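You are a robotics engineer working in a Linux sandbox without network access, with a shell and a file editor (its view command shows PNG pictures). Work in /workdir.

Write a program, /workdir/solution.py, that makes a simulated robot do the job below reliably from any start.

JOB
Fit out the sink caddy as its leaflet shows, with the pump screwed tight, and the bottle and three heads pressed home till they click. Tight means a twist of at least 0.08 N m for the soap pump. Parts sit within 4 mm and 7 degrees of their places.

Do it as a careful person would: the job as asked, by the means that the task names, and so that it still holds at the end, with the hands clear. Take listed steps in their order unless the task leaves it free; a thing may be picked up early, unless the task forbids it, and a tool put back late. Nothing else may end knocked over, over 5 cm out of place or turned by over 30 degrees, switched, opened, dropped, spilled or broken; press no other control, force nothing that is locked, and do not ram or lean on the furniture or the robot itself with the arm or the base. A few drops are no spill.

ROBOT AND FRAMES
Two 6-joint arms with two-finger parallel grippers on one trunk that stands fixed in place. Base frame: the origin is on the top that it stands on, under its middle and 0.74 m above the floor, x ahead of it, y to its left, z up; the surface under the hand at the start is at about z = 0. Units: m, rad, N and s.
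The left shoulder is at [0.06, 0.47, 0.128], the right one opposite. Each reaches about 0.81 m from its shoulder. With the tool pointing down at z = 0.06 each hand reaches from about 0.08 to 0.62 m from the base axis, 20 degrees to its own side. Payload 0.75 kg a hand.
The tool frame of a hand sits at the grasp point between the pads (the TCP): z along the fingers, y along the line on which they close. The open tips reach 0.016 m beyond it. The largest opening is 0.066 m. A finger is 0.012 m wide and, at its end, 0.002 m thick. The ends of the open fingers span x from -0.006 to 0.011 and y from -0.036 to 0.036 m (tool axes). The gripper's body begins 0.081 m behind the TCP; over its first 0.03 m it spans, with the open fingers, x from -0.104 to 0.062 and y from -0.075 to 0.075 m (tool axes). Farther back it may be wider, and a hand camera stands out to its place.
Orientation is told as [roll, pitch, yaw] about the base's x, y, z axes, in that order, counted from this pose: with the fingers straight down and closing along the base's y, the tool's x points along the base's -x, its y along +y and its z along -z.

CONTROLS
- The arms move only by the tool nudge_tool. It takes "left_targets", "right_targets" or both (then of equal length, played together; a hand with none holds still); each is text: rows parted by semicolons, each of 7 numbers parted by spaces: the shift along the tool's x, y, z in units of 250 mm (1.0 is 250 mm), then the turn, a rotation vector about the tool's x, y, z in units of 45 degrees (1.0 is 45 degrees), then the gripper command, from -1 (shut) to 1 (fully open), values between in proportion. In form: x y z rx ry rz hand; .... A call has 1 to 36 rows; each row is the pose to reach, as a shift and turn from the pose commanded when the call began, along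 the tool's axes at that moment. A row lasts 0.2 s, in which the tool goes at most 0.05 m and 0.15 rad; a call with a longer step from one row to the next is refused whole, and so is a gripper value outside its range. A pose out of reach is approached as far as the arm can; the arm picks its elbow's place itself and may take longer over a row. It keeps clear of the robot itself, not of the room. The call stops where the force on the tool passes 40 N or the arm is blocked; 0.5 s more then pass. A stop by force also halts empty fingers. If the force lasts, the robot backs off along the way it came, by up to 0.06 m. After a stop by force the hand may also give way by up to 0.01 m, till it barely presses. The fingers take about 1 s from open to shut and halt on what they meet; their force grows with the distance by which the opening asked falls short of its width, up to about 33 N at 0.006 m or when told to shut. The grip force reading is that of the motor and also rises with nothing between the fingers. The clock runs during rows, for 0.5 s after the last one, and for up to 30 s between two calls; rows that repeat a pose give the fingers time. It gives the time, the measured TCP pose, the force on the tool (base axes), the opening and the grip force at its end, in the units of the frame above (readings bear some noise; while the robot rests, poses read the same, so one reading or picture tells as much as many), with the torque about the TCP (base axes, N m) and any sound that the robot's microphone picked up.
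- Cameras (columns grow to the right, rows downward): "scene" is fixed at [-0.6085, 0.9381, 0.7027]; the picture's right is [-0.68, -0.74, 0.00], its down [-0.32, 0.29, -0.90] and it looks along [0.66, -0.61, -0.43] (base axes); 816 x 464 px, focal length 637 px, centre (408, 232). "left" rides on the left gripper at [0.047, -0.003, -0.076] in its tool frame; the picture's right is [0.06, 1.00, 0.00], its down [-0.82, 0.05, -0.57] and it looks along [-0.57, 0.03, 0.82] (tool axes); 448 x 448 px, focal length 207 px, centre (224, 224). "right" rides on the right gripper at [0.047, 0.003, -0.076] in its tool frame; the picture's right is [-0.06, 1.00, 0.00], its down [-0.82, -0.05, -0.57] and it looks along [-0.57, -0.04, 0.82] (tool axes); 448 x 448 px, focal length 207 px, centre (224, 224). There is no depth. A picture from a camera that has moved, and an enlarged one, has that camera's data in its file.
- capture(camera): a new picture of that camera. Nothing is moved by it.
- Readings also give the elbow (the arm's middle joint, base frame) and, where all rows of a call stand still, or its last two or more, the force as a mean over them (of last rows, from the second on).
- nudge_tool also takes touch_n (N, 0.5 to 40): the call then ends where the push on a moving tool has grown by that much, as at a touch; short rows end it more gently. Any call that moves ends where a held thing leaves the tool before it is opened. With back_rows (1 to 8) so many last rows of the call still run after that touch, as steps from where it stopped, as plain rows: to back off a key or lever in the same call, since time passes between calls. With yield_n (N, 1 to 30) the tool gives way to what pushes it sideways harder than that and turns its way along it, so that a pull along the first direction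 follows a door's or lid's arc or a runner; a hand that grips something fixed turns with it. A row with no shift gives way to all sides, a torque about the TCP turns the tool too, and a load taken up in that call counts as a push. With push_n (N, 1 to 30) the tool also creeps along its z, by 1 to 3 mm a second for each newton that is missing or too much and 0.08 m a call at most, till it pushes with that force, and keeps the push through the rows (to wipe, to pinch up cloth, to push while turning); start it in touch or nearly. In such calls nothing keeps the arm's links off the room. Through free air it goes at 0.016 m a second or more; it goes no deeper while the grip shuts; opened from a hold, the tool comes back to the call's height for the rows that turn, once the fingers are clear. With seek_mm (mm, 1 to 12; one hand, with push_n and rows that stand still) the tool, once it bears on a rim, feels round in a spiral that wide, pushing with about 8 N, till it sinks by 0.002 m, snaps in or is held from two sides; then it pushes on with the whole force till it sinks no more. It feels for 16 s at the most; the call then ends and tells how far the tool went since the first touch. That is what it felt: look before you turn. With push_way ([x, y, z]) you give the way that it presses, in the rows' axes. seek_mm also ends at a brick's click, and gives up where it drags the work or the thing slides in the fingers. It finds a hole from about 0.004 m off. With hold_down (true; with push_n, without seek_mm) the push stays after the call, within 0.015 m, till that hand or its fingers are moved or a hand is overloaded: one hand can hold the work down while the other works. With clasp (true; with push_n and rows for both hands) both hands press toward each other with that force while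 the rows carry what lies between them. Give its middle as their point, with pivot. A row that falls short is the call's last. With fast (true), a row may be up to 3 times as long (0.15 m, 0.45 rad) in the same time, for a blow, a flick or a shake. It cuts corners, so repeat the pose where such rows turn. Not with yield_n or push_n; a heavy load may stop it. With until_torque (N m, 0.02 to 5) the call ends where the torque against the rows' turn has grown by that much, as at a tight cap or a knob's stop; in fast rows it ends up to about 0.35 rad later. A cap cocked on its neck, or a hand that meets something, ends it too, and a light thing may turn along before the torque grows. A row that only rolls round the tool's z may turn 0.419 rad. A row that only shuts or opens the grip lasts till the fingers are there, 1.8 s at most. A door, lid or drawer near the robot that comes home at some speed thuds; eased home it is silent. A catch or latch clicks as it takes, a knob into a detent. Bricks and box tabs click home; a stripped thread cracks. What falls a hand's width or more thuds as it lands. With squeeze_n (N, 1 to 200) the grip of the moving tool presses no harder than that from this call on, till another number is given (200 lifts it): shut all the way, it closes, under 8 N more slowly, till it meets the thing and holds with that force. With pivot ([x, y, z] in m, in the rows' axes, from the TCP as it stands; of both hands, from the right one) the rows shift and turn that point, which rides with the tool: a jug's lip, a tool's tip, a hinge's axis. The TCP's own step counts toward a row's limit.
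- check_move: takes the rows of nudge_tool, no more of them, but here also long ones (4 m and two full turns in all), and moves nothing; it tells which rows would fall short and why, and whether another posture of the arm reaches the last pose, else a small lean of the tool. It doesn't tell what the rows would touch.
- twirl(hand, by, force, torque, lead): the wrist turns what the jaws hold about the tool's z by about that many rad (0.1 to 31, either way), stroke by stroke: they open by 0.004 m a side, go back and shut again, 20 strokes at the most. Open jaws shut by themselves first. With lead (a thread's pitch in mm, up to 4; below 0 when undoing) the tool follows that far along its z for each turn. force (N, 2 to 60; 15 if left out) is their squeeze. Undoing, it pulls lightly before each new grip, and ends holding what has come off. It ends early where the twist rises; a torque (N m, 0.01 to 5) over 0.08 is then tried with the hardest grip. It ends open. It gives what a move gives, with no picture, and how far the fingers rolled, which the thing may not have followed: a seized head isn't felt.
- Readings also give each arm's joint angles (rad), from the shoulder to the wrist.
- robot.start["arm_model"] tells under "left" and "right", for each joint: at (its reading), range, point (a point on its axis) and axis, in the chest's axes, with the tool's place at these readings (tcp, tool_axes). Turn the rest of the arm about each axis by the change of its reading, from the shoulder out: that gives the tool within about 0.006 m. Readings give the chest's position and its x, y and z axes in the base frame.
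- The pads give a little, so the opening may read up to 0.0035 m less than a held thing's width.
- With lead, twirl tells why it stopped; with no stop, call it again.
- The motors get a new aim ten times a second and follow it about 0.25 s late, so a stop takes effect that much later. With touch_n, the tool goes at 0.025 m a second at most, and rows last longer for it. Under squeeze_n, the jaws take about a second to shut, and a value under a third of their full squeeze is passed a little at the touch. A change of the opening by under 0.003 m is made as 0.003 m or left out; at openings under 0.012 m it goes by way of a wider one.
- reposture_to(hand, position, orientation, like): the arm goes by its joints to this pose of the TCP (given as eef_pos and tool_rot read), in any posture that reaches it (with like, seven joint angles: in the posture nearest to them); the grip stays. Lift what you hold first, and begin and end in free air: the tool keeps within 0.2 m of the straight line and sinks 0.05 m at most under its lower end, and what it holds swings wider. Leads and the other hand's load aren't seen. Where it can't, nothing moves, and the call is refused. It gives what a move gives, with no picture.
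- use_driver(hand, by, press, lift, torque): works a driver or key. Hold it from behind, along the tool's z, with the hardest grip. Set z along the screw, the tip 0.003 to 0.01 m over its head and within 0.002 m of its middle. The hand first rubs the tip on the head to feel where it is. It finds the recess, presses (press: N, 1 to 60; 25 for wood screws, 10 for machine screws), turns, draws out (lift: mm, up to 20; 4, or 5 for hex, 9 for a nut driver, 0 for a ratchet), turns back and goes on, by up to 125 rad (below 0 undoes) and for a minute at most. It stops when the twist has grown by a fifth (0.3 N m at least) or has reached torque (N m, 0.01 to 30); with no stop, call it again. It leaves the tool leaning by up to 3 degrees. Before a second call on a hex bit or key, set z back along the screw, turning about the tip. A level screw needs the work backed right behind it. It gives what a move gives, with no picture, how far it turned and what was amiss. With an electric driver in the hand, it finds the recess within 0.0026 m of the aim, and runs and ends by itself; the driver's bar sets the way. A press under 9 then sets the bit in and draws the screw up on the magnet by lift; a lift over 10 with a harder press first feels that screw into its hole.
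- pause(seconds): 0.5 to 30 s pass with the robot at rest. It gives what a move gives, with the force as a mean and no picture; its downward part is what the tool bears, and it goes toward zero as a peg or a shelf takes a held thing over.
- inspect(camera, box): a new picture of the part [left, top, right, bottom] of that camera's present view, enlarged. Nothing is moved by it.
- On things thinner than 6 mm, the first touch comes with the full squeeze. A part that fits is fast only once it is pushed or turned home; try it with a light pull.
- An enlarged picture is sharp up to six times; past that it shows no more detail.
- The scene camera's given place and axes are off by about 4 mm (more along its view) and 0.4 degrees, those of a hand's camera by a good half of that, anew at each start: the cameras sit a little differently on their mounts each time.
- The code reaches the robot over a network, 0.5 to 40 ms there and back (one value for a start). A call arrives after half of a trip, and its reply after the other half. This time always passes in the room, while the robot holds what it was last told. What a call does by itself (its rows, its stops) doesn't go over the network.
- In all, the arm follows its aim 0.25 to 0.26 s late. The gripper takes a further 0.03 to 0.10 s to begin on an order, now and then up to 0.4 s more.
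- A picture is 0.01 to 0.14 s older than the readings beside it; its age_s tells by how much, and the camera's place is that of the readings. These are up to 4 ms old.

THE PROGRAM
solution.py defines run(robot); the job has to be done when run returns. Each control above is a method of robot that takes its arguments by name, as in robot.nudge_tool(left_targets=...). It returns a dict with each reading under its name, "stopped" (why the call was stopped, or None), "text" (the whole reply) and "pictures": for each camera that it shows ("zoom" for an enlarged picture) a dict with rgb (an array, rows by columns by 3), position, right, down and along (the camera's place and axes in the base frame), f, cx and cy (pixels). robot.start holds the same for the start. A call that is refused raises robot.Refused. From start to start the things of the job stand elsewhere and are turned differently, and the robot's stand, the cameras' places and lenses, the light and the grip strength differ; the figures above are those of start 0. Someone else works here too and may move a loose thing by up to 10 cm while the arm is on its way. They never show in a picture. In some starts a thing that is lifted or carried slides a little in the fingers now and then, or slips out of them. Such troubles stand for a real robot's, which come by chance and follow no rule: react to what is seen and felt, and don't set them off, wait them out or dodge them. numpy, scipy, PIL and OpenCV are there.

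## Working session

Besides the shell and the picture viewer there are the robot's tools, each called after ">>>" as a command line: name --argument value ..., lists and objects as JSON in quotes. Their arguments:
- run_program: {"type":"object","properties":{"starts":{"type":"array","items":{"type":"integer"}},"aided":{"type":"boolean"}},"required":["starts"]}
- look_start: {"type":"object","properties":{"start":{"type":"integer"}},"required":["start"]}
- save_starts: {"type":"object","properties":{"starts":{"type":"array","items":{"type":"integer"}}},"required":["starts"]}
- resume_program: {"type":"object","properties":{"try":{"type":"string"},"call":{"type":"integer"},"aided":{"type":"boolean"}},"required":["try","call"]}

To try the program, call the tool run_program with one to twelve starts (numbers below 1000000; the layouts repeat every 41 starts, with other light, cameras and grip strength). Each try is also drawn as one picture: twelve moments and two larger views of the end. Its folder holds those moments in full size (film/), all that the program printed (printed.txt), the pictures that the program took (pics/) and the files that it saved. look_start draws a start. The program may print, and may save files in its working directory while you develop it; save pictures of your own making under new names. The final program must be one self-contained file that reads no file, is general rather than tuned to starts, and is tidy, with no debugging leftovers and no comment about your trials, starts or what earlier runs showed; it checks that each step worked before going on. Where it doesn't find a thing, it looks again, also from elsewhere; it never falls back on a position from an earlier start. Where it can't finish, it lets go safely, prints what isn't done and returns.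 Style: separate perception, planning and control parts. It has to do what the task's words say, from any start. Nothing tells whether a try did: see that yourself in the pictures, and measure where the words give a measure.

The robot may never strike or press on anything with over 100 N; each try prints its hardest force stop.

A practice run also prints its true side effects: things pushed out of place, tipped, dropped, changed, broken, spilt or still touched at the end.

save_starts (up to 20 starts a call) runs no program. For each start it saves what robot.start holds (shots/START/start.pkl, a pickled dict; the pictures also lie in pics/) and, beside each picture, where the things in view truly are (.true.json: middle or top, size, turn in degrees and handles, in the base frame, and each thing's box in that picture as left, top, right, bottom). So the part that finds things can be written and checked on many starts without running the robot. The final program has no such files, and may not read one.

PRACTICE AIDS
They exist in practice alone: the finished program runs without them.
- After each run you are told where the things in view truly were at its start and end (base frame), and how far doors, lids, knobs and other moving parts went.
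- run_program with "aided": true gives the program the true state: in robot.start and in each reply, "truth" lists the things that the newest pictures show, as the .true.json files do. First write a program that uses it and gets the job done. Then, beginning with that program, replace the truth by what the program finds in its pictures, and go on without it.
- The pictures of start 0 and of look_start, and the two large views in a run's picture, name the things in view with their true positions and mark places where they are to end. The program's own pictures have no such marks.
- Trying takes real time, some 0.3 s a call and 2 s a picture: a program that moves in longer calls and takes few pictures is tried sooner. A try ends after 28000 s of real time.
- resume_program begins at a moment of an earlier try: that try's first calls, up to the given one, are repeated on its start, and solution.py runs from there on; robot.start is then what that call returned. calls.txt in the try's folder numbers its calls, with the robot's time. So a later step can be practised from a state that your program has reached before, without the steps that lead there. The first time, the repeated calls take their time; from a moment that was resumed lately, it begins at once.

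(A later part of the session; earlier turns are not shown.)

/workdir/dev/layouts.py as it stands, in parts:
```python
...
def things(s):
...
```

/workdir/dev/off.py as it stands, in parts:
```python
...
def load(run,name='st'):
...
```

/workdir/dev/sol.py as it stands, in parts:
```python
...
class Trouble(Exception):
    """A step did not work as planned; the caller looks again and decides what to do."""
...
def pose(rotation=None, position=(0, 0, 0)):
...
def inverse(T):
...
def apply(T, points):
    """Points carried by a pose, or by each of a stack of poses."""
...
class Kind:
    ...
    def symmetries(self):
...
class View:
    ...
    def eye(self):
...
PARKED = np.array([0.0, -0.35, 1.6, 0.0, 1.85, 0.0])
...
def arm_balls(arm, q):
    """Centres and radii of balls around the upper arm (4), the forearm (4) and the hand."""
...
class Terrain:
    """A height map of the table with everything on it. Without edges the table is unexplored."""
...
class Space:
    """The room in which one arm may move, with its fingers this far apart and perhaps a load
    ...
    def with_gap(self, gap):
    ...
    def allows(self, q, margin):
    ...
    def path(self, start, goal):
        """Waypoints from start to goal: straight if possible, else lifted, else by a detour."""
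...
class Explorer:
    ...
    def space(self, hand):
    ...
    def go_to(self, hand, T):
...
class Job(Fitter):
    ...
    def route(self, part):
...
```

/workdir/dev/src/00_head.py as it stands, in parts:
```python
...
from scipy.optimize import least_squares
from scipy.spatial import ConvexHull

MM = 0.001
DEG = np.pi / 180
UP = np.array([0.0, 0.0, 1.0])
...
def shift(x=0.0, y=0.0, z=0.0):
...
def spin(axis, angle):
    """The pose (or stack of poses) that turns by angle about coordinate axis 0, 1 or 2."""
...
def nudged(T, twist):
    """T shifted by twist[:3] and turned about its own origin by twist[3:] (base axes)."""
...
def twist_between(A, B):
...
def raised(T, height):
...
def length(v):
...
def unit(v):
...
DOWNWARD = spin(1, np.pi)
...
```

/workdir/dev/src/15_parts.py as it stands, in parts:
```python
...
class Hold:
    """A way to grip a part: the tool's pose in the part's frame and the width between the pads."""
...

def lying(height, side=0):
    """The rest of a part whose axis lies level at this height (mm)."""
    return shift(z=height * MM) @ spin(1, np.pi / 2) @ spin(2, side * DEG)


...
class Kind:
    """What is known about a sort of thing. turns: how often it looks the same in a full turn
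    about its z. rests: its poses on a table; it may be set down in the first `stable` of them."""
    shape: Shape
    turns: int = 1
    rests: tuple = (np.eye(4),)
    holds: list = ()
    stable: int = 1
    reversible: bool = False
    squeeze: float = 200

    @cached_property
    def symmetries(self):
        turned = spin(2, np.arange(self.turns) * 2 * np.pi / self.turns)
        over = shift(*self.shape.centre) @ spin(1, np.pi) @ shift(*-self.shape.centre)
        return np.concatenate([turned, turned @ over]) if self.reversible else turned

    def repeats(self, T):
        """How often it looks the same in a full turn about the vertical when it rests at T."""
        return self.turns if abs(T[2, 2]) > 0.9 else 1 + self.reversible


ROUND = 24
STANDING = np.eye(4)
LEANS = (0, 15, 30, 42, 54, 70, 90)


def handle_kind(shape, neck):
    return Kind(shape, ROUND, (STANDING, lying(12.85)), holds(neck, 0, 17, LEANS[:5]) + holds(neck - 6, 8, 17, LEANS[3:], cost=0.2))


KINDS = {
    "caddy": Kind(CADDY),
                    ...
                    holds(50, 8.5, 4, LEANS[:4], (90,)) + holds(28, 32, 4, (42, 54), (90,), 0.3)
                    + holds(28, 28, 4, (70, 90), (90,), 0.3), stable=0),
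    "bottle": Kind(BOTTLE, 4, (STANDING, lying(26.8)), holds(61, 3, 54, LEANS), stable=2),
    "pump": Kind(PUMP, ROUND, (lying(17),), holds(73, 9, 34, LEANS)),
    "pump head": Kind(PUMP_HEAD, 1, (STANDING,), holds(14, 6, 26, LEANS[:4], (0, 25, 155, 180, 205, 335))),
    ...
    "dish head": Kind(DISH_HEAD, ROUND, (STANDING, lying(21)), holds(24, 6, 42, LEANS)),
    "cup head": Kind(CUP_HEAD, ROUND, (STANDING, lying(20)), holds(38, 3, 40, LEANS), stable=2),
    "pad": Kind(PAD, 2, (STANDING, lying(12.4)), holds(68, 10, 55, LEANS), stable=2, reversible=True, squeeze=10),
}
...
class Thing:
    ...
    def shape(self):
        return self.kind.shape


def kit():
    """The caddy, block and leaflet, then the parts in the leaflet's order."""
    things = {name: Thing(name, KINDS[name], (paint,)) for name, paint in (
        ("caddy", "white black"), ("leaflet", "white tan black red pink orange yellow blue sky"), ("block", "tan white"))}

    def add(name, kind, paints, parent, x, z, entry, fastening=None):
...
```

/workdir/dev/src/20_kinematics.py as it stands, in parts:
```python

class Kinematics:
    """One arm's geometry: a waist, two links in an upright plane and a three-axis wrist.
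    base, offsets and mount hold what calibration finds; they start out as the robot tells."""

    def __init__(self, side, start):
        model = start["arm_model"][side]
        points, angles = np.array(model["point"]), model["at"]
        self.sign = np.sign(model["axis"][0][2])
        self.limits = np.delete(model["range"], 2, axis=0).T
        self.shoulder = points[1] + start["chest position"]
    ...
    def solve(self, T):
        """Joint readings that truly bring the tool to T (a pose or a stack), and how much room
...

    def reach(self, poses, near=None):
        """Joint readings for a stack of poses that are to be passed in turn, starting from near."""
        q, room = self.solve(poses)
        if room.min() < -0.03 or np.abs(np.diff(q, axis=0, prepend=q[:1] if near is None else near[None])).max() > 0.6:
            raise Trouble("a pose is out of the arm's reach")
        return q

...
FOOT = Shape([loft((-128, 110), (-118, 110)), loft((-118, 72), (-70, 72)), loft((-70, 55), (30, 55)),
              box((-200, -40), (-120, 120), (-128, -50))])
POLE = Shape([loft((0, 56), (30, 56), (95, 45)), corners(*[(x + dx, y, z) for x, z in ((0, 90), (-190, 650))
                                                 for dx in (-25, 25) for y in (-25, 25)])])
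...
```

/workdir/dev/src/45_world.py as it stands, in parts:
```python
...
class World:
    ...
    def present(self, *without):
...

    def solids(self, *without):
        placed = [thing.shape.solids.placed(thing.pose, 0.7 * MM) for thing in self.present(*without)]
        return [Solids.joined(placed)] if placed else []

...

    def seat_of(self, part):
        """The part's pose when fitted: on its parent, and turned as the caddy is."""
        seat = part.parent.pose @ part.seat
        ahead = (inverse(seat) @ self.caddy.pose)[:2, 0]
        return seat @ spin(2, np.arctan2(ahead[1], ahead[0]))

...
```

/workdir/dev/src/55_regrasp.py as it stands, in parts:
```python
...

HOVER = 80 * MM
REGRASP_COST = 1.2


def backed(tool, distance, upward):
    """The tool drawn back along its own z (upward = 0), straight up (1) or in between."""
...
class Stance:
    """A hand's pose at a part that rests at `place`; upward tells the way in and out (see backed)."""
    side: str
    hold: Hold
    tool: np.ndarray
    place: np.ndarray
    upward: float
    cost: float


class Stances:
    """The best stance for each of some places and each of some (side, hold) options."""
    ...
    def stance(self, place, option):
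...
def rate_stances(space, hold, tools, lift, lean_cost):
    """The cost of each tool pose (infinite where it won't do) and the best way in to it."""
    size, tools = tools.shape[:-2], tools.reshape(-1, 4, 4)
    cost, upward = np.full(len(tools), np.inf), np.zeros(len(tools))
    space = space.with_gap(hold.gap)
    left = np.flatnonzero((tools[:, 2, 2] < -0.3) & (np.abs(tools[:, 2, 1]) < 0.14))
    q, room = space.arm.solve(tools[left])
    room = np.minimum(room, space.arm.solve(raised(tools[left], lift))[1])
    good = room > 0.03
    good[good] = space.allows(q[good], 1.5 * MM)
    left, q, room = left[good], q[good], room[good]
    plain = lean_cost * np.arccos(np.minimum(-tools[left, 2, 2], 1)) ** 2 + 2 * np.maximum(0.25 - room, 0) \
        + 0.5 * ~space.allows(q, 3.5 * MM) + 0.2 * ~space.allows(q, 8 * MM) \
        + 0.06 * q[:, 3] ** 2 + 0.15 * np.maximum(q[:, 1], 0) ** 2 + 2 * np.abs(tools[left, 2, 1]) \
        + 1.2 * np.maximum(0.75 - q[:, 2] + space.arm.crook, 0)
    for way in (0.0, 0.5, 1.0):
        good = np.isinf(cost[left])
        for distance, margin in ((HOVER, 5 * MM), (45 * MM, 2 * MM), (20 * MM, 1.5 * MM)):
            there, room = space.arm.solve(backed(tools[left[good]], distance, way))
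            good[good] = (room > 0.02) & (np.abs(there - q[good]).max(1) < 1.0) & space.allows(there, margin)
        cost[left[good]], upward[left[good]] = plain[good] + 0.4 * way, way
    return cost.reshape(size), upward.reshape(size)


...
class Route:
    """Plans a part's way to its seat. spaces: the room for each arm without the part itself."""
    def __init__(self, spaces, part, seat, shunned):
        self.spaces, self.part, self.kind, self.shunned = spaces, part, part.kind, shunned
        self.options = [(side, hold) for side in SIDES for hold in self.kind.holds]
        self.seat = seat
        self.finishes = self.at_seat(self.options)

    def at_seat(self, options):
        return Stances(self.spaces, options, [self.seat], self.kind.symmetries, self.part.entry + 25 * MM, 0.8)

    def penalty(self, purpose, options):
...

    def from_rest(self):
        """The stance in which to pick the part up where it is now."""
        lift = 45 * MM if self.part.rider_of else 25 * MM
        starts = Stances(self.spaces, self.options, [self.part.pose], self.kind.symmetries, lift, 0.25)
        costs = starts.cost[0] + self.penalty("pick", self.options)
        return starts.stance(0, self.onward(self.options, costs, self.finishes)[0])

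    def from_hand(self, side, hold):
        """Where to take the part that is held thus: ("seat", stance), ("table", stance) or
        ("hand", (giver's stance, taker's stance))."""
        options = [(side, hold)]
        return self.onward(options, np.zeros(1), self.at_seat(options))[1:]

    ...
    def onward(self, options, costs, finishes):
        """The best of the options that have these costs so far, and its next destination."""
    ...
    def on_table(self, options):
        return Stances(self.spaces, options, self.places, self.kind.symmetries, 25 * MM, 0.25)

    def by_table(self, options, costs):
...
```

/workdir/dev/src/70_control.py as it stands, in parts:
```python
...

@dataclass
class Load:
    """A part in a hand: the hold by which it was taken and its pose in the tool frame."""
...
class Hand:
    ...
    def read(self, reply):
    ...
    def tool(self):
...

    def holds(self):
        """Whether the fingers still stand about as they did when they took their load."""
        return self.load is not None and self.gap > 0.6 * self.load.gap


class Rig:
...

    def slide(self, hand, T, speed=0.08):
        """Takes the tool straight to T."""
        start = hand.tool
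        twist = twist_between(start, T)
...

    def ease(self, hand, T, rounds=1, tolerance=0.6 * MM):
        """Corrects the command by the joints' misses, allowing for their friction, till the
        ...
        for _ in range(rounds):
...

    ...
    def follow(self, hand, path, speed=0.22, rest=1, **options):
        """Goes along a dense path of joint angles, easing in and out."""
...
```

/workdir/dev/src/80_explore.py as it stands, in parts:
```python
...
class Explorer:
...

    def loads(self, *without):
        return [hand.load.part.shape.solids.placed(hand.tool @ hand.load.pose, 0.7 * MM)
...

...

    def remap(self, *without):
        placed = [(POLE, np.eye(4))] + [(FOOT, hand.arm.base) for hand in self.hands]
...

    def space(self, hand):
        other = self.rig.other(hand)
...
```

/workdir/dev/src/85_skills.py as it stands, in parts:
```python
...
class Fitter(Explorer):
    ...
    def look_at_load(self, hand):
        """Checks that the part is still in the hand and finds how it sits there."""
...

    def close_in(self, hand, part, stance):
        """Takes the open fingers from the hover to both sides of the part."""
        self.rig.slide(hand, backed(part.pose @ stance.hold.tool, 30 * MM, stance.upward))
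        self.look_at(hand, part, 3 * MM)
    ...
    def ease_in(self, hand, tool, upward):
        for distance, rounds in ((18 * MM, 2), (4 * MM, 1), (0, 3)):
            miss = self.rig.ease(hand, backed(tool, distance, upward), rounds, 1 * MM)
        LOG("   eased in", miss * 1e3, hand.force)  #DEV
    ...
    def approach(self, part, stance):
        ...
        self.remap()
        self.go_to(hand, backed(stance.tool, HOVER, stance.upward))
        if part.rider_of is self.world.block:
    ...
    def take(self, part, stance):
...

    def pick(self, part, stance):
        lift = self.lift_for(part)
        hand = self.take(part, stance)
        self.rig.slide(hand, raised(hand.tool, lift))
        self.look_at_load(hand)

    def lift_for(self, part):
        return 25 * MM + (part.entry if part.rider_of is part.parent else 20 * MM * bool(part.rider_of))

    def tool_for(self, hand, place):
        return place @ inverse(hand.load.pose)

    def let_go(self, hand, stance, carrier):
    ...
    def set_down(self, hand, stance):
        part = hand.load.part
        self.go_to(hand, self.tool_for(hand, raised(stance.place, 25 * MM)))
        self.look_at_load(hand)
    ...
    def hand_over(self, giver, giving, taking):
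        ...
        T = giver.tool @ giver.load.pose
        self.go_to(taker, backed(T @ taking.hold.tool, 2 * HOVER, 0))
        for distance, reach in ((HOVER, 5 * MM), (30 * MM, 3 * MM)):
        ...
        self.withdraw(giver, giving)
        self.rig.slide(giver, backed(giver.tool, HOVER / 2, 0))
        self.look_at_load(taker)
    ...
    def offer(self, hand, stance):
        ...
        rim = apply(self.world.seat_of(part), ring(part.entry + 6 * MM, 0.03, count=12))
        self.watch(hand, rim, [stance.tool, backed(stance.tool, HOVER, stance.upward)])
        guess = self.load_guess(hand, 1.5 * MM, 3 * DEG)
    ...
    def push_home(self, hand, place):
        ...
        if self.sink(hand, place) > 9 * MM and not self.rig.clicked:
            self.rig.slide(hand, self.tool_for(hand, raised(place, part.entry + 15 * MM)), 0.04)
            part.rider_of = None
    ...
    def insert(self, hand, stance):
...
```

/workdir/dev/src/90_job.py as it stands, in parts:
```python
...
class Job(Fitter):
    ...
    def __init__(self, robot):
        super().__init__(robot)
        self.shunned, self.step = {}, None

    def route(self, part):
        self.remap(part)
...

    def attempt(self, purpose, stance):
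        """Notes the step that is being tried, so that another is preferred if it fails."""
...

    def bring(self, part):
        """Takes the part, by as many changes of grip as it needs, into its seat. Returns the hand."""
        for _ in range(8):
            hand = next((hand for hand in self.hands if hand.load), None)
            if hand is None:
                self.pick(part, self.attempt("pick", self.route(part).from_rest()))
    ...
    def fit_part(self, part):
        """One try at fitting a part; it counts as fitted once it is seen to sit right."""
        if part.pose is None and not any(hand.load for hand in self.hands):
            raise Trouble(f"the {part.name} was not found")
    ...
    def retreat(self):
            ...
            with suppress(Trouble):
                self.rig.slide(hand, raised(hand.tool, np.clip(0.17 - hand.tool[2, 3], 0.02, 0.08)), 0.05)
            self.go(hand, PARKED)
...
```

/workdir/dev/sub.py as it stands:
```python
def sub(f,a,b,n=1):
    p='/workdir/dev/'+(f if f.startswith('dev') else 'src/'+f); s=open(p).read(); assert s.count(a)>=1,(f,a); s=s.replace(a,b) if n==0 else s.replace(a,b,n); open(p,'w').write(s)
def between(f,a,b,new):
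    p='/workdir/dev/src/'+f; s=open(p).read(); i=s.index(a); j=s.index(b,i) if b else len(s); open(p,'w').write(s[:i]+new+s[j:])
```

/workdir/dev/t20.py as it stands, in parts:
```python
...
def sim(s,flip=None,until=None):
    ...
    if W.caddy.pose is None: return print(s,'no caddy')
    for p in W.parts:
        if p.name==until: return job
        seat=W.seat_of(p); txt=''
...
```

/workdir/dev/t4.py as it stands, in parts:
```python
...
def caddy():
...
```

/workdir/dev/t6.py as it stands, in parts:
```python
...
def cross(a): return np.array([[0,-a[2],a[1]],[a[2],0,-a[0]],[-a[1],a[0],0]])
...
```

```bash
cd /workdir && python3 - <<'E'
import sys; sys.path.insert(0,'dev')
from sub import *
sub('00_head.py','from scipy.spatial import ConvexHull\n','from scipy.spatial import ConvexHull\nfrom scipy.spatial.transform import Rotation\n')
sub('20_kinematics.py','''    def reach(self''','''    def backed(self, tool, distance, upward):
        """The tool (a pose or a stack) drawn back along its own z (upward = 0), straight up (1) or
        in between. Where the arm would be stretched there, the tool leans toward the shoulder."""
        moved, along = tool.copy(), tool[..., :3, 2]
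        moved[..., :3, 3] += distance * unit(upward * UP - (1 - upward) * along)
        wrist = moved[..., :3, 3] - self.hand * along - self.base[:3, 3]
        excess = np.maximum(length(wrist) - 0.988 * (self.upper + self.fore), 0)
        axis = np.cross(along, unit(wrist))
        lean = np.minimum(excess / (self.hand * length(axis) + 1e-6), 0.3 * distance / HOVER)
        if lean.size:
            moved[..., :3, :3] = Rotation.from_rotvec(unit(axis) * lean[..., None]).as_matrix() @ tool[..., :3, :3]
        return moved

    def reach(self''')
sub('20_kinematics.py','\nclass Kinematics:','\nHOVER = 80 * MM\n\n\nclass Kinematics:')
between('55_regrasp.py','HOVER = 80 * MM','@dataclass\nclass Stance','REGRASP_COST = 1.2\n\n\n')
sub('55_regrasp.py','(see backed)','(see Kinematics.backed)')
sub('55_regrasp.py','space.arm.solve(backed(','space.arm.solve(space.arm.backed(')
sub('55_regrasp.py','(np.abs(tools[:, 2, 1]) < 0.14))','(np.abs(tools[:, 2, 1]) < 0.55))')
sub('55_regrasp.py','self.part.entry + 25 * MM, 0.8)','self.part.entry + 16 * MM, 0.8)')
sub('55_regrasp.py','''        lift = 45 * MM if self.part.rider_of else 25 * MM
        starts = Stances(self.spaces, self.options, [self.part.pose], self.kind.symmetries, lift, 0.25)
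''','''        starts = Stances(self.spaces, self.options, [self.part.pose], self.kind.symmetries, self.part.depth, 0.25)
''')
sub('55_regrasp.py','self.kind.symmetries, 25 * MM, 0.25)','self.kind.symmetries, 8 * MM, 0.25)')
sub('15_parts.py','''        return self.kind.shape
''','''        return self.kind.shape

    @property
    def depth(self):
        """How far it has to be lifted straight up to come free."""
        return 8 * MM + (self.entry if self.rider_of is self.parent else 20 * MM * bool(self.rider_of))
''')
between('15_parts.py','def holds(','def lying','''def holds(height, back, width, leans, headings=(0,), cost=0.0, aside=0):
    """Holds aimed at a point of the part's axis, or aside (mm) of it, leaning about the closing line
    by each of the leans (degrees) either way. back (mm) keeps the TCP short of that point."""
    return [Hold(spin(2, heading * DEG) @ shift(np.sign(lean) * aside * MM, 0, height * MM) @ spin(1, lean * DEG)
                 @ DOWNWARD @ shift(z=-back * MM), width * MM, cost)
            for heading in headings for lean in sorted({*leans, *(-a for a in leans)})]


''')
sub('15_parts.py','''                    + holds(28, 28, 4, (70, 90), (90,), 0.3), stable=0),''','''                    + holds(28, 28, 4, (70, 90), (90,), 0.3) + holds(49, 8.5, 4, (1, 15, 30, 42, 54), (90,), 0.2, 20),
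                    stable=0),''')
sub('15_parts.py','holds(61, 3, 54, LEANS), stable=2)','holds(61, 3, 54, LEANS) + holds(41, 8, 54, (90,), cost=0.2), stable=2)')
sub('15_parts.py','holds(73, 9, 34, LEANS)),','''holds(73, 9, 34, LEANS) + holds(51, 4, 6, (90,), cost=0.4)
                 + holds(91, 6, 16, (90,), cost=0.4)),''')
sub('15_parts.py','holds(38, 3, 40, LEANS), stable=2)','''holds(38, 3, 40, LEANS) + holds(32, 10, 40, (90,), cost=0.2)
                     + holds(8, 8, 30, (90,), cost=0.4), stable=2)''')
sub('15_parts.py','holds(68, 10, 55, LEANS), stable=2,','''holds(68, 10, 55, (7, 22, *LEANS)) + holds(74, 10, 55, (0, 7, 15, 22), cost=0.2)
                + holds(42.5, 10, 55, (70, 90), cost=0.1), stable=2,''')
s=open('dev/src/85_skills.py').read()
s=s.replace('self.rig.slide(hand, backed(','self.rig.slide(hand, hand.arm.backed(').replace('ease(hand, backed(','ease(hand, hand.arm.backed(').replace('self.go_to(hand, backed(','self.go_to(hand, hand.arm.backed(')
s=s.replace('(taker, backed(','(taker, taker.arm.backed(').replace('(giver, backed(','(giver, giver.arm.backed(').replace('[stance.tool, backed(','[stance.tool, hand.arm.backed(')
open('dev/src/85_skills.py','w').write(s)
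between('85_skills.py','    def pick(','    def tool_for','''    def pick(self, part, stance):
        depth = part.depth
        hand = self.take(part, stance)
        self.draw_back(hand, raised(hand.tool, depth), 20 * MM, 1)
        self.look_at_load(hand)

''')
sub('85_skills.py','''    def close_in(''','''    def draw_back(self, hand, tool, distance, upward):
        self.rig.slide(hand, tool, *(hand.arm.backed(tool, share * distance, upward) for share in (0.25, 0.5, 1)))

    def close_in(''')
sub('85_skills.py','self.rig.slide(hand, hand.arm.backed(hand.tool, HOVER, stance.upward))','self.draw_back(hand, hand.tool, HOVER, stance.upward)')
sub('85_skills.py','self.rig.slide(giver, giver.arm.backed(giver.tool, HOVER / 2, 0))','self.draw_back(giver, giver.tool, HOVER / 2, 0)')
sub('85_skills.py','self.go_to(hand, self.tool_for(hand, raised(stance.place, 25 * MM)))','self.go_to(hand, hand.arm.backed(self.tool_for(hand, raised(stance.place, 8 * MM)), 20 * MM, 1))')
sub('85_skills.py','part.entry + 15 * MM)), 0.04)','part.entry + 15 * MM)), speed=0.04)')
sub('90_job.py','self.rig.slide(hand, raised(hand.tool, np.clip(0.17 - hand.tool[2, 3], 0.02, 0.08)), 0.05)','self.draw_back(hand, hand.tool, np.clip(0.17 - hand.tool[2, 3], 0.04, HOVER), 1)')
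between('70_control.py','    def slide(','    def ease(','''    def slide(self, hand, *poses, speed=0.08):
        """Takes the tool straight to each of the poses in turn."""
        way = []
        for start, end in zip((hand.tool, *poses), poses):
            twist = twist_between(start, end)
            shares = np.linspace(0, 1, int(length(twist[:3]) / (4 * MM) + length(twist[3:]) / 0.03) + 2)
            way += [nudged(start, share * twist) for share in shares]
        self.follow(hand, hand.arm.reach(np.array(way), hand.q), speed)

''')
E
grep -n "[^.]backed(" dev/src/*.py; python3 dev/build.py; cat > dev/planall.sh <<'E'
cd /workdir
(FLIP=0 python3 dev/t20.py $(seq 0 40) > /tmp/a.txt 2>&1 & FLIP=1 python3 dev/t20.py $(seq 0 40) > /tmp/b.txt 2>&1; wait)
for f in a b; do echo $f; grep -i "error" /tmp/$f.txt; grep FAIL /tmp/$f.txt | awk -F'|' '{split($1,a," "); printf "%s:",a[1]; for(i=1;i<=NF;i++) if($i~/FAIL/) printf " [%d]%s",i,$i; print ""}'; done
E
time bash dev/planall.sh
```

```text
dev/src/20_kinematics.py:92:    def backed(self, tool, distance, upward):
2492 lines
Still running in the background as job /tmp/bash_jobs.1000/37bbffaecaff (pid 5093).
```

```bash
cd /workdir; cat /tmp/bash_jobs.1000/37bbffaecaff/stdout; cat /tmp/a.txt | cut -c1-190 | head -42
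```

```text
dev/src/20_kinematics.py:92:    def backed(self, tool, distance, upward):
2492 lines
a
8: [12] FAIL
12: [12] FAIL
22: [12] FAIL
b
0: [3] FAIL 
5: [4] FAIL 
8: [12] FAIL
12: [12] FAIL
22: [12] FAIL
27: [4] FAIL 
38: [3] FAIL 
0 18s l0>l0 | l0>l0 | l35'>l54 | l48>l41 Tl0 | l0>l0 | r14>r14 | r0>r0 | r14>r14 | r36>r53 | l36>l53_l0>l0 | l20>l70_l7>l7 | l36>l53_l7>l7
1 28s l29>l29 | l42>l42! | l48'>l41 | l20>l70! Tl0 | r0>r0 | r0>r0 | r0>r0 | r0>r0 | r20>r70 | l36>l53_l14>l14 | r0>r0_r48>r41_r0>r0 | r36>r53_r7>r7
2 23s l0>l0 | l0>l0 | r48>r41 | l14!>l0_l48>l41 Tr0 | r0>r0 | r30>r30 | r41>r41 | r30>r30 | r20>r70! | l36>l53_l7>l7 | l36>l53_l0>l0 | l36>l53_l7>l7
3 24s l0>l0 | l0>l0 | l47>l42 | l0>l0_l48>l41 Tl0 | l30>l30 | r14>r14 | r0>r0 | r14>r14 | l20>l70! | l20>l70_l0>l0 | l36>l53_l0>l0 | l20>l70_l7>l7
4 26s l0>l0 | l0>l0 | l0>l0_l48>l41 | l20>l70! Tr0 | r0>r0 | r30>r30 | r0>r0_l0>l0 | ? | r0>r0_l48>l41 | l36>l53_l0>l0 | l20>l70_l7>l7 | l36>l53_l7>l7
5 21s l14>l14 | l30>l30 | l0>l0_l47>l42 | l0>l0_l48>l41 Tl0 | r29>r29 | r0>r0 | r0>r0 | r0>r0 | r48>r41 | l36>l53_r7>r7 | l36>l53_r0>r0 | l36>l53_r7>r7
6 17s l0>l0 | l0>l0 | l0>l0_l47>l42 | l20>l70! Tl0 | l0>l0 | r14>r14 | r0>r0 | r14>r14 | r36>r53 | l36>l53_l0>l0 | l36>l53_l7>l7 | l36>l53_l7>l7
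7 24s l29>l29 | l42>l42! | r36>r53 | r0>r0_r48>r41 Tl0 | l0>l0 | r0>r0 | r0>r0 | r0>r0 | r48>r41 | l36>l53_l14>l14 | r0>r0_r48>r41_r7>r7 | l35>l54_r7>r7
8 19s l30>l30 | l14>l14 | l47>l42 | l48>l41 Tr0 | r29>r29 | r30>r30 | r0>r0_l0>l0 | l14>l14 | r36>r53 | l20>l70_r7>r7 | r36>r53_r14>r14 | FAIL
9 24s l0>l0 | l0>l0 | l36>l53 | l20>l70! Tl0 | r30>r30 | r0>r0 | r0>r0 | r0>r0 | r20>r70 | l35>l54_l0>l0 | l36>l53_l7>l7 | r0>r0_r48>r41_l7>l7
10 19s l29>l29 | l14>l14 | l48>l41 | r48>r41 Tr0 | r0>r0 | r14>r14 | r30>r30 | r14>r14 | r0>r0_r48>r41 | l36>l53_r0>r0 | l36>l53_r7>r7 | l36>l53_r7>r7
11 27s l14>l14 | l29>l29 | r48>r41 | l20>l70! Tl0 | r14>r14 | r0>r0 | r0>r0 | r0>r0 | r20>r70 | l36>l53_l7>l7 | l0>l0_l48>l41_l14>l14 | r36>r53_r7>r7
12 20s l42>l42 | l29>l29 | r47>r42 | r20>r70! Tr0 | r0>r0 | r30>r30 | r14>r14_l0>l0 | r30>r30 | r36>r53 | l48>l41_r7>r7 | l36>l53_r14>r14 | FAIL
13 22s l14>l14 | l14>l14 | l35>l54 | l20>l70! Tl0 | r30>r30 | r0>r0 | r0>r0 | r14>r14 | r20>r70 | l36>l53_l7>l7 | l36>l53_l14>l14 | l36>l53_r7>r7
14 23s l0>l0 | l0>l0 | l20>l70! | l0>l0_l48>l41 Tl0 | r0>r0_l0>l0 | r14>r14 | r14>r14 | r14>r14 | r48>r41 | l36>l53_l0>l0 | l36>l53_l7>l7 | l36>l53_l7>l7
15 21s l0>l0 | l0>l0 | l36>l53 | l20>l70! Tl0 | r14>r14 | r0>r0 | r0>r0 | r0>r0 | r0>r0_r48>r41 | l36>l53_l0>l0 | l20>l70_l7>l7 | l36>l53_l7>l7
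16 22s l41'>l41 | l14>l14 | l0>l0_l47>l42 | r20>r70! Tr0 | r0>r0 | r0>r0 | r14>r14 | r0>r0 | l20>l70! | l36>l53_r7>r7 | l35>l54_r7>r7 | l36>l53_r7>r7
17 16s l0>l0 | l0>l0 | r48>r41 | l24>l70! Tr0 | r0>r0 | r30>r30 | r42>r42 | r30>r30 | r36>r53 | l20>l70_l0>l0 | l20>l70_l7>l7 | l20>l70_l7>l7
18 17s l14>l14 | l41>l41 | l20>l70! | l48>l41 Tl0 | l0>l0 | r0>r0 | r0>r0 | r0>r0 | r48>r41 | l35>l54_l14>l14 | l36>l53_r7>r7 | l35>l54_r7>r7
19 20s l14>l14 | l29>l29 | l36>l53 | l20>l70! Tl0 | r30>r30 | r0>r0 | r0>r0 | r0>r0 | r0>r0_r48>r41 | l36>l53_l7>l7 | l36>l53_l14>l14 | l36>l53_r0>r0
20 22s l29>l29 | l29>l29 | l20>l70! | l20>l70! Tr0 | r0>r0 | r0>r0 | r0>r0 | r0>r0 | r20'>r70 | l36>l53_r0>r0 | r20>r70_r7>r7 | l36>l53_r7>r7
21 27s l0>l0 | l0>l0 | l48>l41 | l0>l0_l48>l41 Tl0 | l14>l14 | r0>r0 | r0>r0 | l0>l0 | r48'>r41 | l0>l0_l36>l53_l0>l0 | l20>l70_l7>l7 | l20>l20_l48>l41_l7>l7
22 14s l29>l29 | l41>l41 | r35>r54 | l20>l70! Tl0 | l0>l0 | r0>r0 | r0>r0 | ? | r48>r41 | l36>l53_l14>l14 | l36>l53_r7>r7 | FAIL
23 24s l54>l29=r25>r0 | l41>l41 | l47>l42_r0>r0 | l36>l53! Tr0 | r0>r0 | r30>r30 | r29>r29 | r30>r30 | r20'>r70! | l48>l41_r0>r0 | r36>r53_r7>r7 | r36>r53_r14>r14
24 24s l29>l29=r30>r30 | l29>l29=r30>r30 | r47>r42 | l0>l0_r48>r41 Tr0 | r0>r0 | r14>r14 | r29>r29 | r14>r14 | r48>r41 | r20>r70_r0>r0 | l36>l53_r7>r7 | l35>l54_r7>r7
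25 20s l14>l14 | l14>l14 | l0>l0_l47>l42 | r48>r41 Tr0 | r0>r0 | r30>r30 | r42>r42 | l0>l0 | r35>r54 | l36>l53_r0>r0 | l20>l70_r7>r7 | l36>l53_l0>l0
26 28s l14>l14 | l0>l0 | l60>l29 | l35>l54! Tl0 | r0>r0_l14>l14 | r53>r53 | r0>r0_l0>l0 | l0>l0 | r20'>r70! | l36'>l53_l14>l14 | l36>l53_l0>l0 | ?
27 28s l29>l29=r30>r30 | l42>l42 | r0>r0_r47>r42 | r20>r70! Tr0 | r0>r0 | r0>r0 | r0>r0 | r0>r0 | r48>r41 | l36>l53_r0>r0 | l35>l54_r7>r7 | l36>l53_r7>r7
28 16s l14>l14 | l29>l29 | r48>r41 | l20>l70! Tl0 | r29>r29 | r0>r0 | r0>r0 | r0>r0 | r36>r53 | l35>l54_r14>r14 | l36>l53_r0>r0 | l36>l53_r7>r7
29 22s l14>l14 | l14>l14 | r20>r70'! | l0>l0_l48>l41 Tl0 | l14>l14 | r0>r0 | r0>r0 | r0>r0 | r36>r53 | l20>l70_l7>l7 | l36>l53_l14>l14 | l48>l41_r7>r7
30 20s l14>l14 | l29>l29 | l48>l41 | l20>l70! Tl0 | r14>r14 | r0>r0 | r0>r0 | r0>r0 | r48>r41 | l36>l53_l7>l7 | l36>l53_l14>l14 | r20>r70_r7>r7
31 16s l29>l29 | l41>l41 | l48>l41 | l20>l70! Tl0 | r14>r14 | r0>r0 | r0>r0 | r0>r0 | r48>r41 | r20>r70_r0>r0 | l36>l53_r7>r7 | l36>l53_r7>r7
32 18s l14>l14 | l29>l29 | l0>l0_l47>l42 | l0>l0_l48>l41 Tl0 | r0>r0 | r0>r0 | r0>r0 | r0>r0 | r48>r41 | l36>l53_l7>l7 | l14>l14 | ?
33 17s l14>l14 | l29>l29 | r48>r41 | l48>l41 Tl0 | r14>r14 | r0>r0 | r0>r0 | r0>r0 | r48>r41 | l36>l53_l14>l14 | l36>l53_r0>r0 | r36>r53_r7>r7
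34 20s l0>l0 | l14>l14 | l47>l42 | l20>l70! Tl0 | l14>l14 | r0>r0 | r0>r0 | r0>r0 | r48'>r41 | l35>l54_l7>l7 | l20>l70_l7>l7 | l36>l53_r7>r7
35 25s l29>l29=r30>r30 | l29>l29=r30>r30 | r47>r42 | l0>l0_r48>r41 Tr0 | r0>r0 | r0>r0 | r14>r14 | r0>r0 | r35>r54 | l36>l53_r0>r0 | r36>r53_r7>r7 | l20>l70_r7>r7
36 18s l54>l29=r25>r0 | l54>l29=r25>r0 | r36>r53 | ? | r0>r0 | r0>r0 | r0>r0 | r0>r0 | r48>r41 | l35>l54_r0>r0 | r20>r70_r7>r7 | l36>l53_r7>r7
37 17s l0>l0 | l0>l0 | l20>l70! | r48>r41 Tl0 | l0>l0 | r0>r0 | r0>r0 | ? | r48>r41 | l36>l53_l0>l0 | l20>l70_l7>l7 | l36>l53_l7>l7
38 19s l0>l0 | l0>l0 | l20>l70! | l20>l70! Tl0 | l30>l30 | r0>r0 | r0>r0 | r14>r14 | r48>r41 | l36>l53_l0>l0 | l36>l53_l7>l7 | l36>l53_l7>l7
39 30s l0>l0 | l0>l0 | l20>l70_l14>l14 | l0>l0_l48>l41 Tr0 | l0>l0 | r30>r30 | r14>r14_l0>l0 | r30>r30 | r0>r0_l48>l41 | l36>l53_l0>l0 | l36>l53_l7>l7 | l35>l54_l7>l7
40 20s l41>l41 | l29>l29 | r20>r70! | l20>l70! Tr0 | r0>r0 | r0>r0 | r14>r14 | r14>r14 | r36>r53 | l36>l53_r14>r14 | l36>l53_r14>r14 | l20>l70_r7>r7
```

```bash
cd /workdir; python3 dev/t35.py 22:12:0 0:3:1 5:4:1 27:4:1 38:3:1; python3 - <<'E'
import sys; sys.path.insert(0,'/workdir/dev')
from t20 import *
for s in (8,12):
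    job=sim(s,False,'red pad'); p=job.world.things['red pad']; R=job.route(p); print(s,R.seat[:3,3]*1e3)
    for side,hold in R.options:
        for t in R.seat@p.kind.symmetries@hold.tool:
            if t[2,2]>-.8: continue
            sp=R.spaces[side].with_gap(hold.gap); q,room=sp.arm.solve(t[None])
            if room[0]>0 and sp.allows(q,.0015)[0]:
                print(side,round(np.degrees(np.arccos(-t[2,2]))),round(t[2,3]*1e3),[round((length(apply(raised(t,d),-sp.arm.hand*UP)-sp.arm.shoulder)-0.6019)*1e3,1) for d in (0,.056,.071)],sp.allows(q,.0035),sp.allows(q,.008))
E
rm -f dev/m.png; python3 dev/t34.py 22:12:0 0:3:1 5:4:1 27:4:1 38:3:1 | cut -c1-100
```

```text
22:12:0 red pad l0:P0 l20:P0 l35:FP0P4 l47:FP0P1P4 l59:FP0P1P4 l60:FP0P1P3 l48:FP0P1P3 l36:FP0P3 l20:P0P3 l0:P0 l20:P0P4 l20:P0 r20:A r35:P0P4A r47:FP0P4A r59:FP0P2P4A r68:FP0P1P2P4A r68:FP0P1P2P3A r60:FP0P2P3A r48:FP0A r36:P0A r20:A r68:FP0P1P2P4A r68:FP0P1P2P3A r20:lift r20:lift
0:3:1 bottle l0:self l20:self l35:self l47:P0 l59:P0P4 l60:P0 l48:P0 l36:self l20:self l0:self l0:self l0:self
5:4:1 pump l0:F l20:F l20:F l0:F l0:F l0:F l0:F l0:F
27:4:1 pump l0:F l20:F l35:F l47:FP4 l59:FP4 l60:FP3 l48:F l36:F l20:F l0:F l0:F l0:F l0:F l0:F
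38:3:1 bottle 
8 [408.23  23.    10.  ]
left 0 88 [np.float64(-13.2), np.float64(4.4), np.float64(9.9)] [ True] [False]
left 0 94 [np.float64(-11.5), np.float64(6.6), np.float64(12.2)] [ True] [ True]
right 15 88 [np.float64(-21.9), np.float64(-4.7), np.float64(0.7)] [ True] [False]
right 15 94 [np.float64(-20.3), np.float64(-2.6), np.float64(2.9)] [ True] [ True]
12 [441.45  -0.01  10.  ]
right 15 88 [np.float64(-18.8), np.float64(-1.7), np.float64(3.7)] [ True] [False]
right 15 94 [np.float64(-17.2), np.float64(0.4), np.float64(5.9)] [ True] [ True]
22:12:0 red pad [453.  15.  13.] picks 0 finishes 8 reach l0 l20 l35 l47s l59s l60s l48 l36 l20 l0 l
0:3:1 bottle [212. 497.  27.] picks 0 finishes 12 reach l0s l20s l35s l47s l59s l60s l48s l36s l20s 
5:4:1 pump [448. 174.  17.] picks 0 finishes 18 reach l0 l20 l20 l0 l0 l0 l0 l0
27:4:1 pump [400.  88.  17.] picks 0 finishes 15 reach l0 l20 l35 l47s l59s l60s l48 l36 l20 l0 l0 l
38:3:1 bottle [447. -12.  27.] picks 0 finishes 15 reach 
```

View /workdir/dev/m.png

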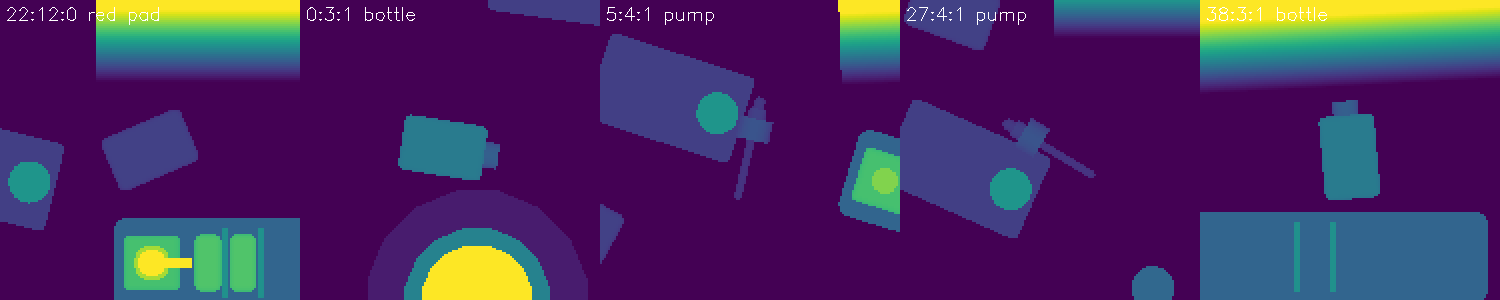

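```bash
cd /workdir && python3 - <<'E'
import sys; sys.path.insert(0,'dev')
from sub import *
between('20_kinematics.py','    def backed(','    def reach(','''    def within_reach(self, tool, pivot, most):
        """The tool (a pose or a stack), leaned about the pivot by up to most (rad) where the arm
        would otherwise be stretched."""
        wrist = tool[..., :3, 3] - self.hand * tool[..., :3, 2]
        out = wrist - self.base[:3, 3]
        axis = np.cross(unit(out), wrist - pivot)
        lean = np.clip((length(out) - 0.988 * (self.upper + self.fore)) / (length(axis) + 1e-6), 0, most)
        leaned = tool.copy()
        if np.any(lean):
            leaned[..., :3, 3] -= pivot
            leaned[..., :3, :] = Rotation.from_rotvec(unit(axis) * lean[..., None]).as_matrix() @ leaned[..., :3, :]
            leaned[..., :3, 3] += pivot
        return leaned

    def backed(self, tool, distance, upward):
        """The tool drawn back along its own z (upward = 0), straight up (1) or in between."""
        moved = tool.copy()
        moved[..., :3, 3] += distance * unit(upward * UP - (1 - upward) * tool[..., :3, 2])
        return self.within_reach(moved, moved[..., :3, 3], 0.3 * distance / HOVER)

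''')
sub('85_skills.py','''        return place @ inverse(hand.load.pose)
''','''        return hand.arm.within_reach(place @ inverse(hand.load.pose), place[:3, 3], 4 * DEG)
''')
sub('55_regrasp.py','self.part.entry + 16 * MM, 0.8)','self.part.entry - 2 * MM, 0.8)')
sub('55_regrasp.py','''    room = np.minimum(room, space.arm.solve(raised(tools[left], lift))[1])
''','''    room = np.minimum(room, space.arm.solve(raised(tools[left], lift))[1])
''')
sub('15_parts.py','holds(41, 8, 54, (90,), cost=0.2), stable=2)','''holds(41, 8, 54, (90,), cost=0.2)
                   + holds(22, 3, 54, (90, 110, 126), cost=0.3), stable=2)''')
sub('15_parts.py','+ holds(8, 8, 30, (90,), cost=0.4)','+ holds(8, 8, 30, (90, 110), cost=0.4)')
sub('15_parts.py','holds(51, 4, 6, (90,), cost=0.4)','holds(51, 4, 6, (90, 115), cost=0.4)')
between('55_regrasp.py','    def from_rest(','    def from_hand(','''    @cached_property
    def starts(self):
        return Stances(self.spaces, self.options, [self.part.pose], self.kind.symmetries, self.part.depth, 0.25)

    def blocked(self):
        return not np.isfinite(self.starts.cost).any()

    def from_rest(self):
        """The stance in which to pick the part up where it is now."""
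        costs = self.starts.cost[0] + self.penalty("pick", self.options)
        return self.starts.stance(0, self.onward(self.options, costs, self.finishes)[0])

    def aside(self, options, costs):
        """Which of the options is best for setting the part down on open table, and the stance there."""
        usable = np.flatnonzero(np.isfinite(costs))
        cost, index, _, stance = self.by_table([options[k] for k in usable], costs[usable])
        if not np.isfinite(cost):
            raise Trouble(f"there is no room for the {self.part.name}")
        return usable[index], stance()

''')
sub('45_world.py','''    def seat_of(''','''    def planned(self, part):
        """Where the parts before this one will be when its turn has come."""
        poses = {self.caddy: self.caddy.pose}
        for earlier in self.parts[:self.parts.index(part)]:
            poses[earlier] = poses[earlier.parent] @ earlier.seat
        return poses

    def seat_of(''')
between('80_explore.py','    def remap(','    def space(','''    def terrain_with(self, *layouts):
        """The terrain of the layouts (thing: pose or None) taken together."""
        placed = [(POLE, np.eye(4))] + [(FOOT, hand.arm.base) for hand in self.hands]
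        placed += [(thing.shape, T) for layout in layouts for thing, T in layout.items() if T is not None]
        return Terrain(placed, self.world.edges)

    def remap(self):
        self.terrain = self.terrain_with(self.world.layout())

''')
sub('45_world.py','''    def solids(self''','''    def layout(self, *without):
        return {thing: thing.pose for thing in self.present(*without)}

    def solids(self''')
between('90_job.py','    def route(','    def attempt(','''    def route(self, part, *layouts):
        """The planner for a part among the other things as they stand now, or as in the layouts."""
        terrain = self.terrain_with(*layouts or [self.world.layout(part)])
        spaces = {hand.side: Space(hand.arm, terrain, arm_balls(self.rig.other(hand).arm, PARKED))
                  for hand in self.hands}
        seat = self.world.planned(part)[part.parent] @ part.seat if layouts else self.world.seat_of(part)
        return Route(spaces, part, seat, self.shunned)

''')
sub('90_job.py','''    def bring(self''','''    def in_the_way(self, part):
        """The part that has to be moved now so that this one can be picked up in its turn, if any."""
        layout = {**self.world.layout(part), **self.world.planned(part)}
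        if not self.route(part, layout).blocked():
            return None
        near = [other for other in self.world.loose() if length(other.pose[:3, 3] - part.pose[:3, 3]) < 0.2]
        return next((other for other in sorted(near, key=lambda other: other is not part)
                     if other not in self.moved and not self.route(other, self.world.layout(other)).blocked()
                     and (other is part or not self.route(part, {**layout, other: None}).blocked())), None)

    def move_aside(self, part):
        """Sets a part, in a hand or on the table, down where it will be free in its turn."""
        later = self.route(part, self.world.layout(part), self.world.planned(part))
        if part.pose is not None:
            now = self.route(part, self.world.layout(part))
            index = later.aside(now.options, now.starts.cost[0] + now.penalty("pick", now.options))[0]
            self.pick(part, self.attempt("pick", now.starts.stance(0, index)))
        hand = self.carrier()
        self.set_down(hand, self.attempt("table", later.aside([(hand.side, hand.load.hold)], np.zeros(1))[1]))

    def make_room(self, part):
        """Sees to it that this part and all later ones can be picked up."""
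        if self.carrier() and self.carrier().load.part is not part:
            self.move_aside(self.carrier().load.part)
        for other in map(self.in_the_way, [] if self.carrier() else self.world.loose()):
            if other:
                self.moved.add(other)
                self.move_aside(other)

    def bring(self''')
sub('90_job.py','            hand = next((hand for hand in self.hands if hand.load), None)\n','            hand = self.carrier()\n')
sub('90_job.py','''        if part.pose is None and not any(hand.load for hand in self.hands):''','''        self.make_room(part)
        if part.pose is None and not self.carrier():''')
sub('90_job.py','self.shunned, self.step = {}, None','self.shunned, self.step, self.moved = {}, None, set()')
sub('80_explore.py','''    def loads(self''','''    def carrier(self):
        return next((hand for hand in self.hands if hand.load), None)

    def loads(self''')
sub('45_world.py','''    def layout(self''','''    def loose(self):
        return [part for part in self.parts if part.pose is not None and part.rider_of is None]

    def layout(self''')
sub('55_regrasp.py','''        self.seat = seat
        self.finishes = self.at_seat(self.options)
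''','''        self.seat = seat

    @cached_property
    def finishes(self):
        return self.at_seat(self.options)
''')
s=open('dev/t20.py').read()
s=s.replace("    for p in W.parts:\n        if p.name==until","""    for p in W.loose():
        o=job.in_the_way(p)
        if o:
            later=job.route(o,W.layout(o),W.planned(o)); now=job.route(o,W.layout(o))
            try: i,st=later.aside(now.options,now.starts.cost[0]); o.pose=st.place; print(s,'ASIDE',o.name,'for',p.name,lean(now.starts.stance(0,i)),lean(st))
            except Trouble: print(s,'ASIDE FAIL',o.name)
    for p in W.parts:
        if p.name==until""")
open('dev/t20.py','w').write(s)
E
python3 dev/build.py; FLIP=1 python3 dev/t20.py 38 9 & FLIP=0 python3 dev/t20.py 8 12 22; wait; cat dev/resume.txt
```

```text
2568 lines
38 25s l0>l0 | l0>l0 | r0>r0_r47>r42 | l0>l0_l48>l41 Tl0 | l30>l30 | r0>r0 | r0>r0 | r14>r14 | r48>r41 | l36>l53_l0>l0 | l36>l53_l7>l7 | l36>l53_l7>l7
8 25s l30>l30 | l14>l14 | l47>l42 | l48>l41 Tr0 | r14>r14 | r30>r30 | r0>r0_l0>l0 | l14>l14 | r36>r53 | l20>l70_r7>r7 | r36>r53_r14>r14 | l36>l53_r14>r14
12 26s l42>l42 | l29>l29 | r47>r42 | r20>r70! Tr0 | r0>r0 | r30>r30 | r14>r14_l0>l0 | r30>r30 | r36>r53 | l48>l41_r7>r7 | l36>l53_r14>r14 | r36>r53_r14>r14
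9 33s l0>l0 | l0>l0 | l20>l70! | r38!>r53! Tl0 | r30>r30 | r0>r0 | r0>r0 | r0>r0 | r20>r70 | l35>l54_l0>l0 | l36>l53_l7>l7 | r0>r0_r48>r41_l7>l7
22 ASIDE red pad for red pad r20 r70
22 22s l29>l29 | l41>l41 | r35>r54 | l20>l70! Tl0 | l0>l0 | r0>r0 | r0>r0 | ? | r48>r41 | l36>l53_l14>l14 | l36>l53_r7>r7 | r7>r7
runs/031_start0/cp_629.pkl
```

>>> resume_program --try "031_start0" --call 629

```text
start 0: the program ran to its end; ended at 1003 s after 32 calls; force stops 0; side effects: none; picture: runs/034_start0/film.png
truly, at the start (base frame, m): sink caddy middle [0.373, 0.043, 0.021], turned -85.0 degrees; caddy divider middle [0.391, 0.422, 0.032], turned -98.0 degrees; caddy divider middle [0.385, 0.378, 0.032], turned -98.0 degrees; washing-up pad middle [0.208, 0.243, 0.013], turned -88.0 degrees; washing-up pad middle [0.08, 0.143, 0.013], turned -88.0 degrees; washing-up pad middle [0.239, 0.026, 0.013], turned 166.0 degrees; dish brush handle middle [0.36, -0.154, 0.054], turned -66.0 degrees; cup brush handle middle [0.287, -0.175, 0.064], turned -64.0 degrees; dish soap bottle middle [0.212, 0.497, 0.027], turned 81.0 degrees; soap pump middle [0.276, 0.289, 0.017], turned -80.0 degrees; pump head middle [0.106, 0.269, 0.011], turned 79.0 degrees; dish brush head middle [0.368, -0.226, 0.022], turned -173.0 degrees; cup brush head middle [0.237, -0.346, 0.02], turned -19.0 degrees; caddy leaflet middle [0.559, 0.087, 0.133], turned -88.0 degrees; packing block middle [0.385, 0.378, 0.034], turned -98.0 degrees
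truly, at the end (base frame, m): sink caddy middle [0.369, 0.045, 0.021], turned -83.0 degrees; caddy divider middle [0.369, 0.049, 0.038], turned -83.0 degrees; caddy divider middle [0.365, 0.084, 0.038], turned -83.0 degrees; washing-up pad middle [0.208, 0.243, 0.013], turned -88.0 degrees; washing-up pad middle [0.08, 0.143, 0.013], turned -88.0 degrees; washing-up pad middle [0.239, 0.026, 0.013], turned 166.0 degrees; dish brush handle middle [0.377, -0.016, 0.064], turned -159.0 degrees; cup brush handle middle [0.383, -0.072, 0.074], turned -108.0 degrees; dish soap bottle middle [0.357, 0.156, 0.058], turned -173.0 degrees; soap pump middle [0.357, 0.156, 0.083], turned 172.0 degrees; pump head middle [0.358, 0.143, 0.133], turned -84.0 degrees; dish brush head middle [0.376, -0.016, 0.127], turned -168.0 degrees; cup brush head middle [0.237, -0.346, 0.02], turned -19.0 degrees; packing block middle [0.385, 0.379, 0.034], turned -98.0 degrees
Trying again: the arm fell short of a pose.
Trying again: there is no free way for the arm.
Trying again: there is no free way for the arm.
Trying again: there is no free way for the arm.
Giving up: the cup head could not be fitted.
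Not done: cup head, blue pad, yellow pad, red pad.
```

```bash
cd /workdir && cut -c1-250 runs/034_start0/log.txt
```

```text
CHECKPOINT cup head 629 t 959.7 cpu 0
   route cup head seat 1.38
   pick right lean 48 up 0.0 cost 0.94 [ 221.31 -344.29   22.03]
  [1] cup head sup 0.99 seen 344 moved [ 1.6 -0.2  0. ] mm [0.  0.  0.1] deg
   call 633 nudge_tool None {'right hand out of reach, approached as far as the arm can': "row 4 (row 4: the arm would meet the robot's body; short by 0.003 m and 0.0 rad)"}
TROUBLE 633 the arm fell short of a pose
   call 639 nudge_tool stopped in row 9 (right hand): the arm was blocked (upper arm on something outside); the commanded pose is now the measured one {'the right upper arm leant on something, up to 39 N': '', 'hardest press of base, trunk or arm so 
   call 640 reposture_to None {'the right upper arm leant on something, up to 5 N': '', 'hardest press of base, trunk or arm so far': '39 N', 'stops so far': 1}
TROUBLE 640 there is no free way for the arm
   call 641 nudge_tool None {'hardest press of base, trunk or arm so far': '39 N', 'stops so far': 1}
   call 642 nudge_tool None {'hardest press of base, trunk or arm so far': '39 N', 'stops so far': 1}
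   call 643 nudge_tool None {'hardest press of base, trunk or arm so far': '39 N', 'stops so far': 1}
   call 644 nudge_tool None {'hardest press of base, trunk or arm so far': '39 N', 'stops so far': 1}
   call 645 nudge_tool None {'hardest press of base, trunk or arm so far': '39 N', 'stops so far': 1}
   call 646 nudge_tool stopped in row 5 (right hand): the arm was blocked (upper arm on something outside); the commanded pose is now the measured one {'the right upper arm leant on something, up to 50 N': '', 'hardest press of base, trunk or arm so 
   call 647 reposture_to None {'the right upper arm leant on something, up to 7 N': '', 'hardest press of base, trunk or arm so far': '49 N', 'stops so far': 2}
TROUBLE 647 there is no free way for the arm
   call 648 nudge_tool None {'hardest press of base, trunk or arm so far': '49 N', 'stops so far': 2}
   call 649 nudge_tool None {'hardest press of base, trunk or arm so far': '49 N', 'stops so far': 2}
   call 650 nudge_tool None {'hardest press of base, trunk or arm so far': '49 N', 'stops so far': 2}
   call 651 nudge_tool None {'hardest press of base, trunk or arm so far': '49 N', 'stops so far': 2}
   call 652 nudge_tool None {'hardest press of base, trunk or arm so far': '49 N', 'stops so far': 2}
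   call 653 nudge_tool stopped in row 5 (right hand): the arm was blocked (upper arm on something outside); the commanded pose is now the measured one {'the right upper arm leant on something, up to 54 N': '', 'hardest press of base, trunk or arm so 
   call 654 reposture_to None {'the right upper arm leant on something, up to 4 N': '', 'hardest press of base, trunk or arm so far': '54 N', 'stops so far': 3}
TROUBLE 654 there is no free way for the arm
   call 655 nudge_tool None {'hardest press of base, trunk or arm so far': '54 N', 'stops so far': 3}
   call 656 nudge_tool None {'hardest press of base, trunk or arm so far': '54 N', 'stops so far': 3}
   call 657 nudge_tool None {'hardest press of base, trunk or arm so far': '54 N', 'stops so far': 3}
   call 658 nudge_tool None {'hardest press of base, trunk or arm so far': '54 N', 'stops so far': 3}
   call 659 nudge_tool None {'hardest press of base, trunk or arm so far': '54 N', 'stops so far': 3}
   call 660 nudge_tool stopped in row 5 (right hand): the arm was blocked (upper arm on something outside); the commanded pose is now the measured one {'the right upper arm leant on something, up to 49 N': '', 'hardest press of base, trunk or arm so 
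   call 661 reposture_to None {'the right upper arm leant on something, up to 10 N': '', 'hardest press of base, trunk or arm so far': '54 N', 'stops so far': 4}
END 661 1002.8 cpu 5
```

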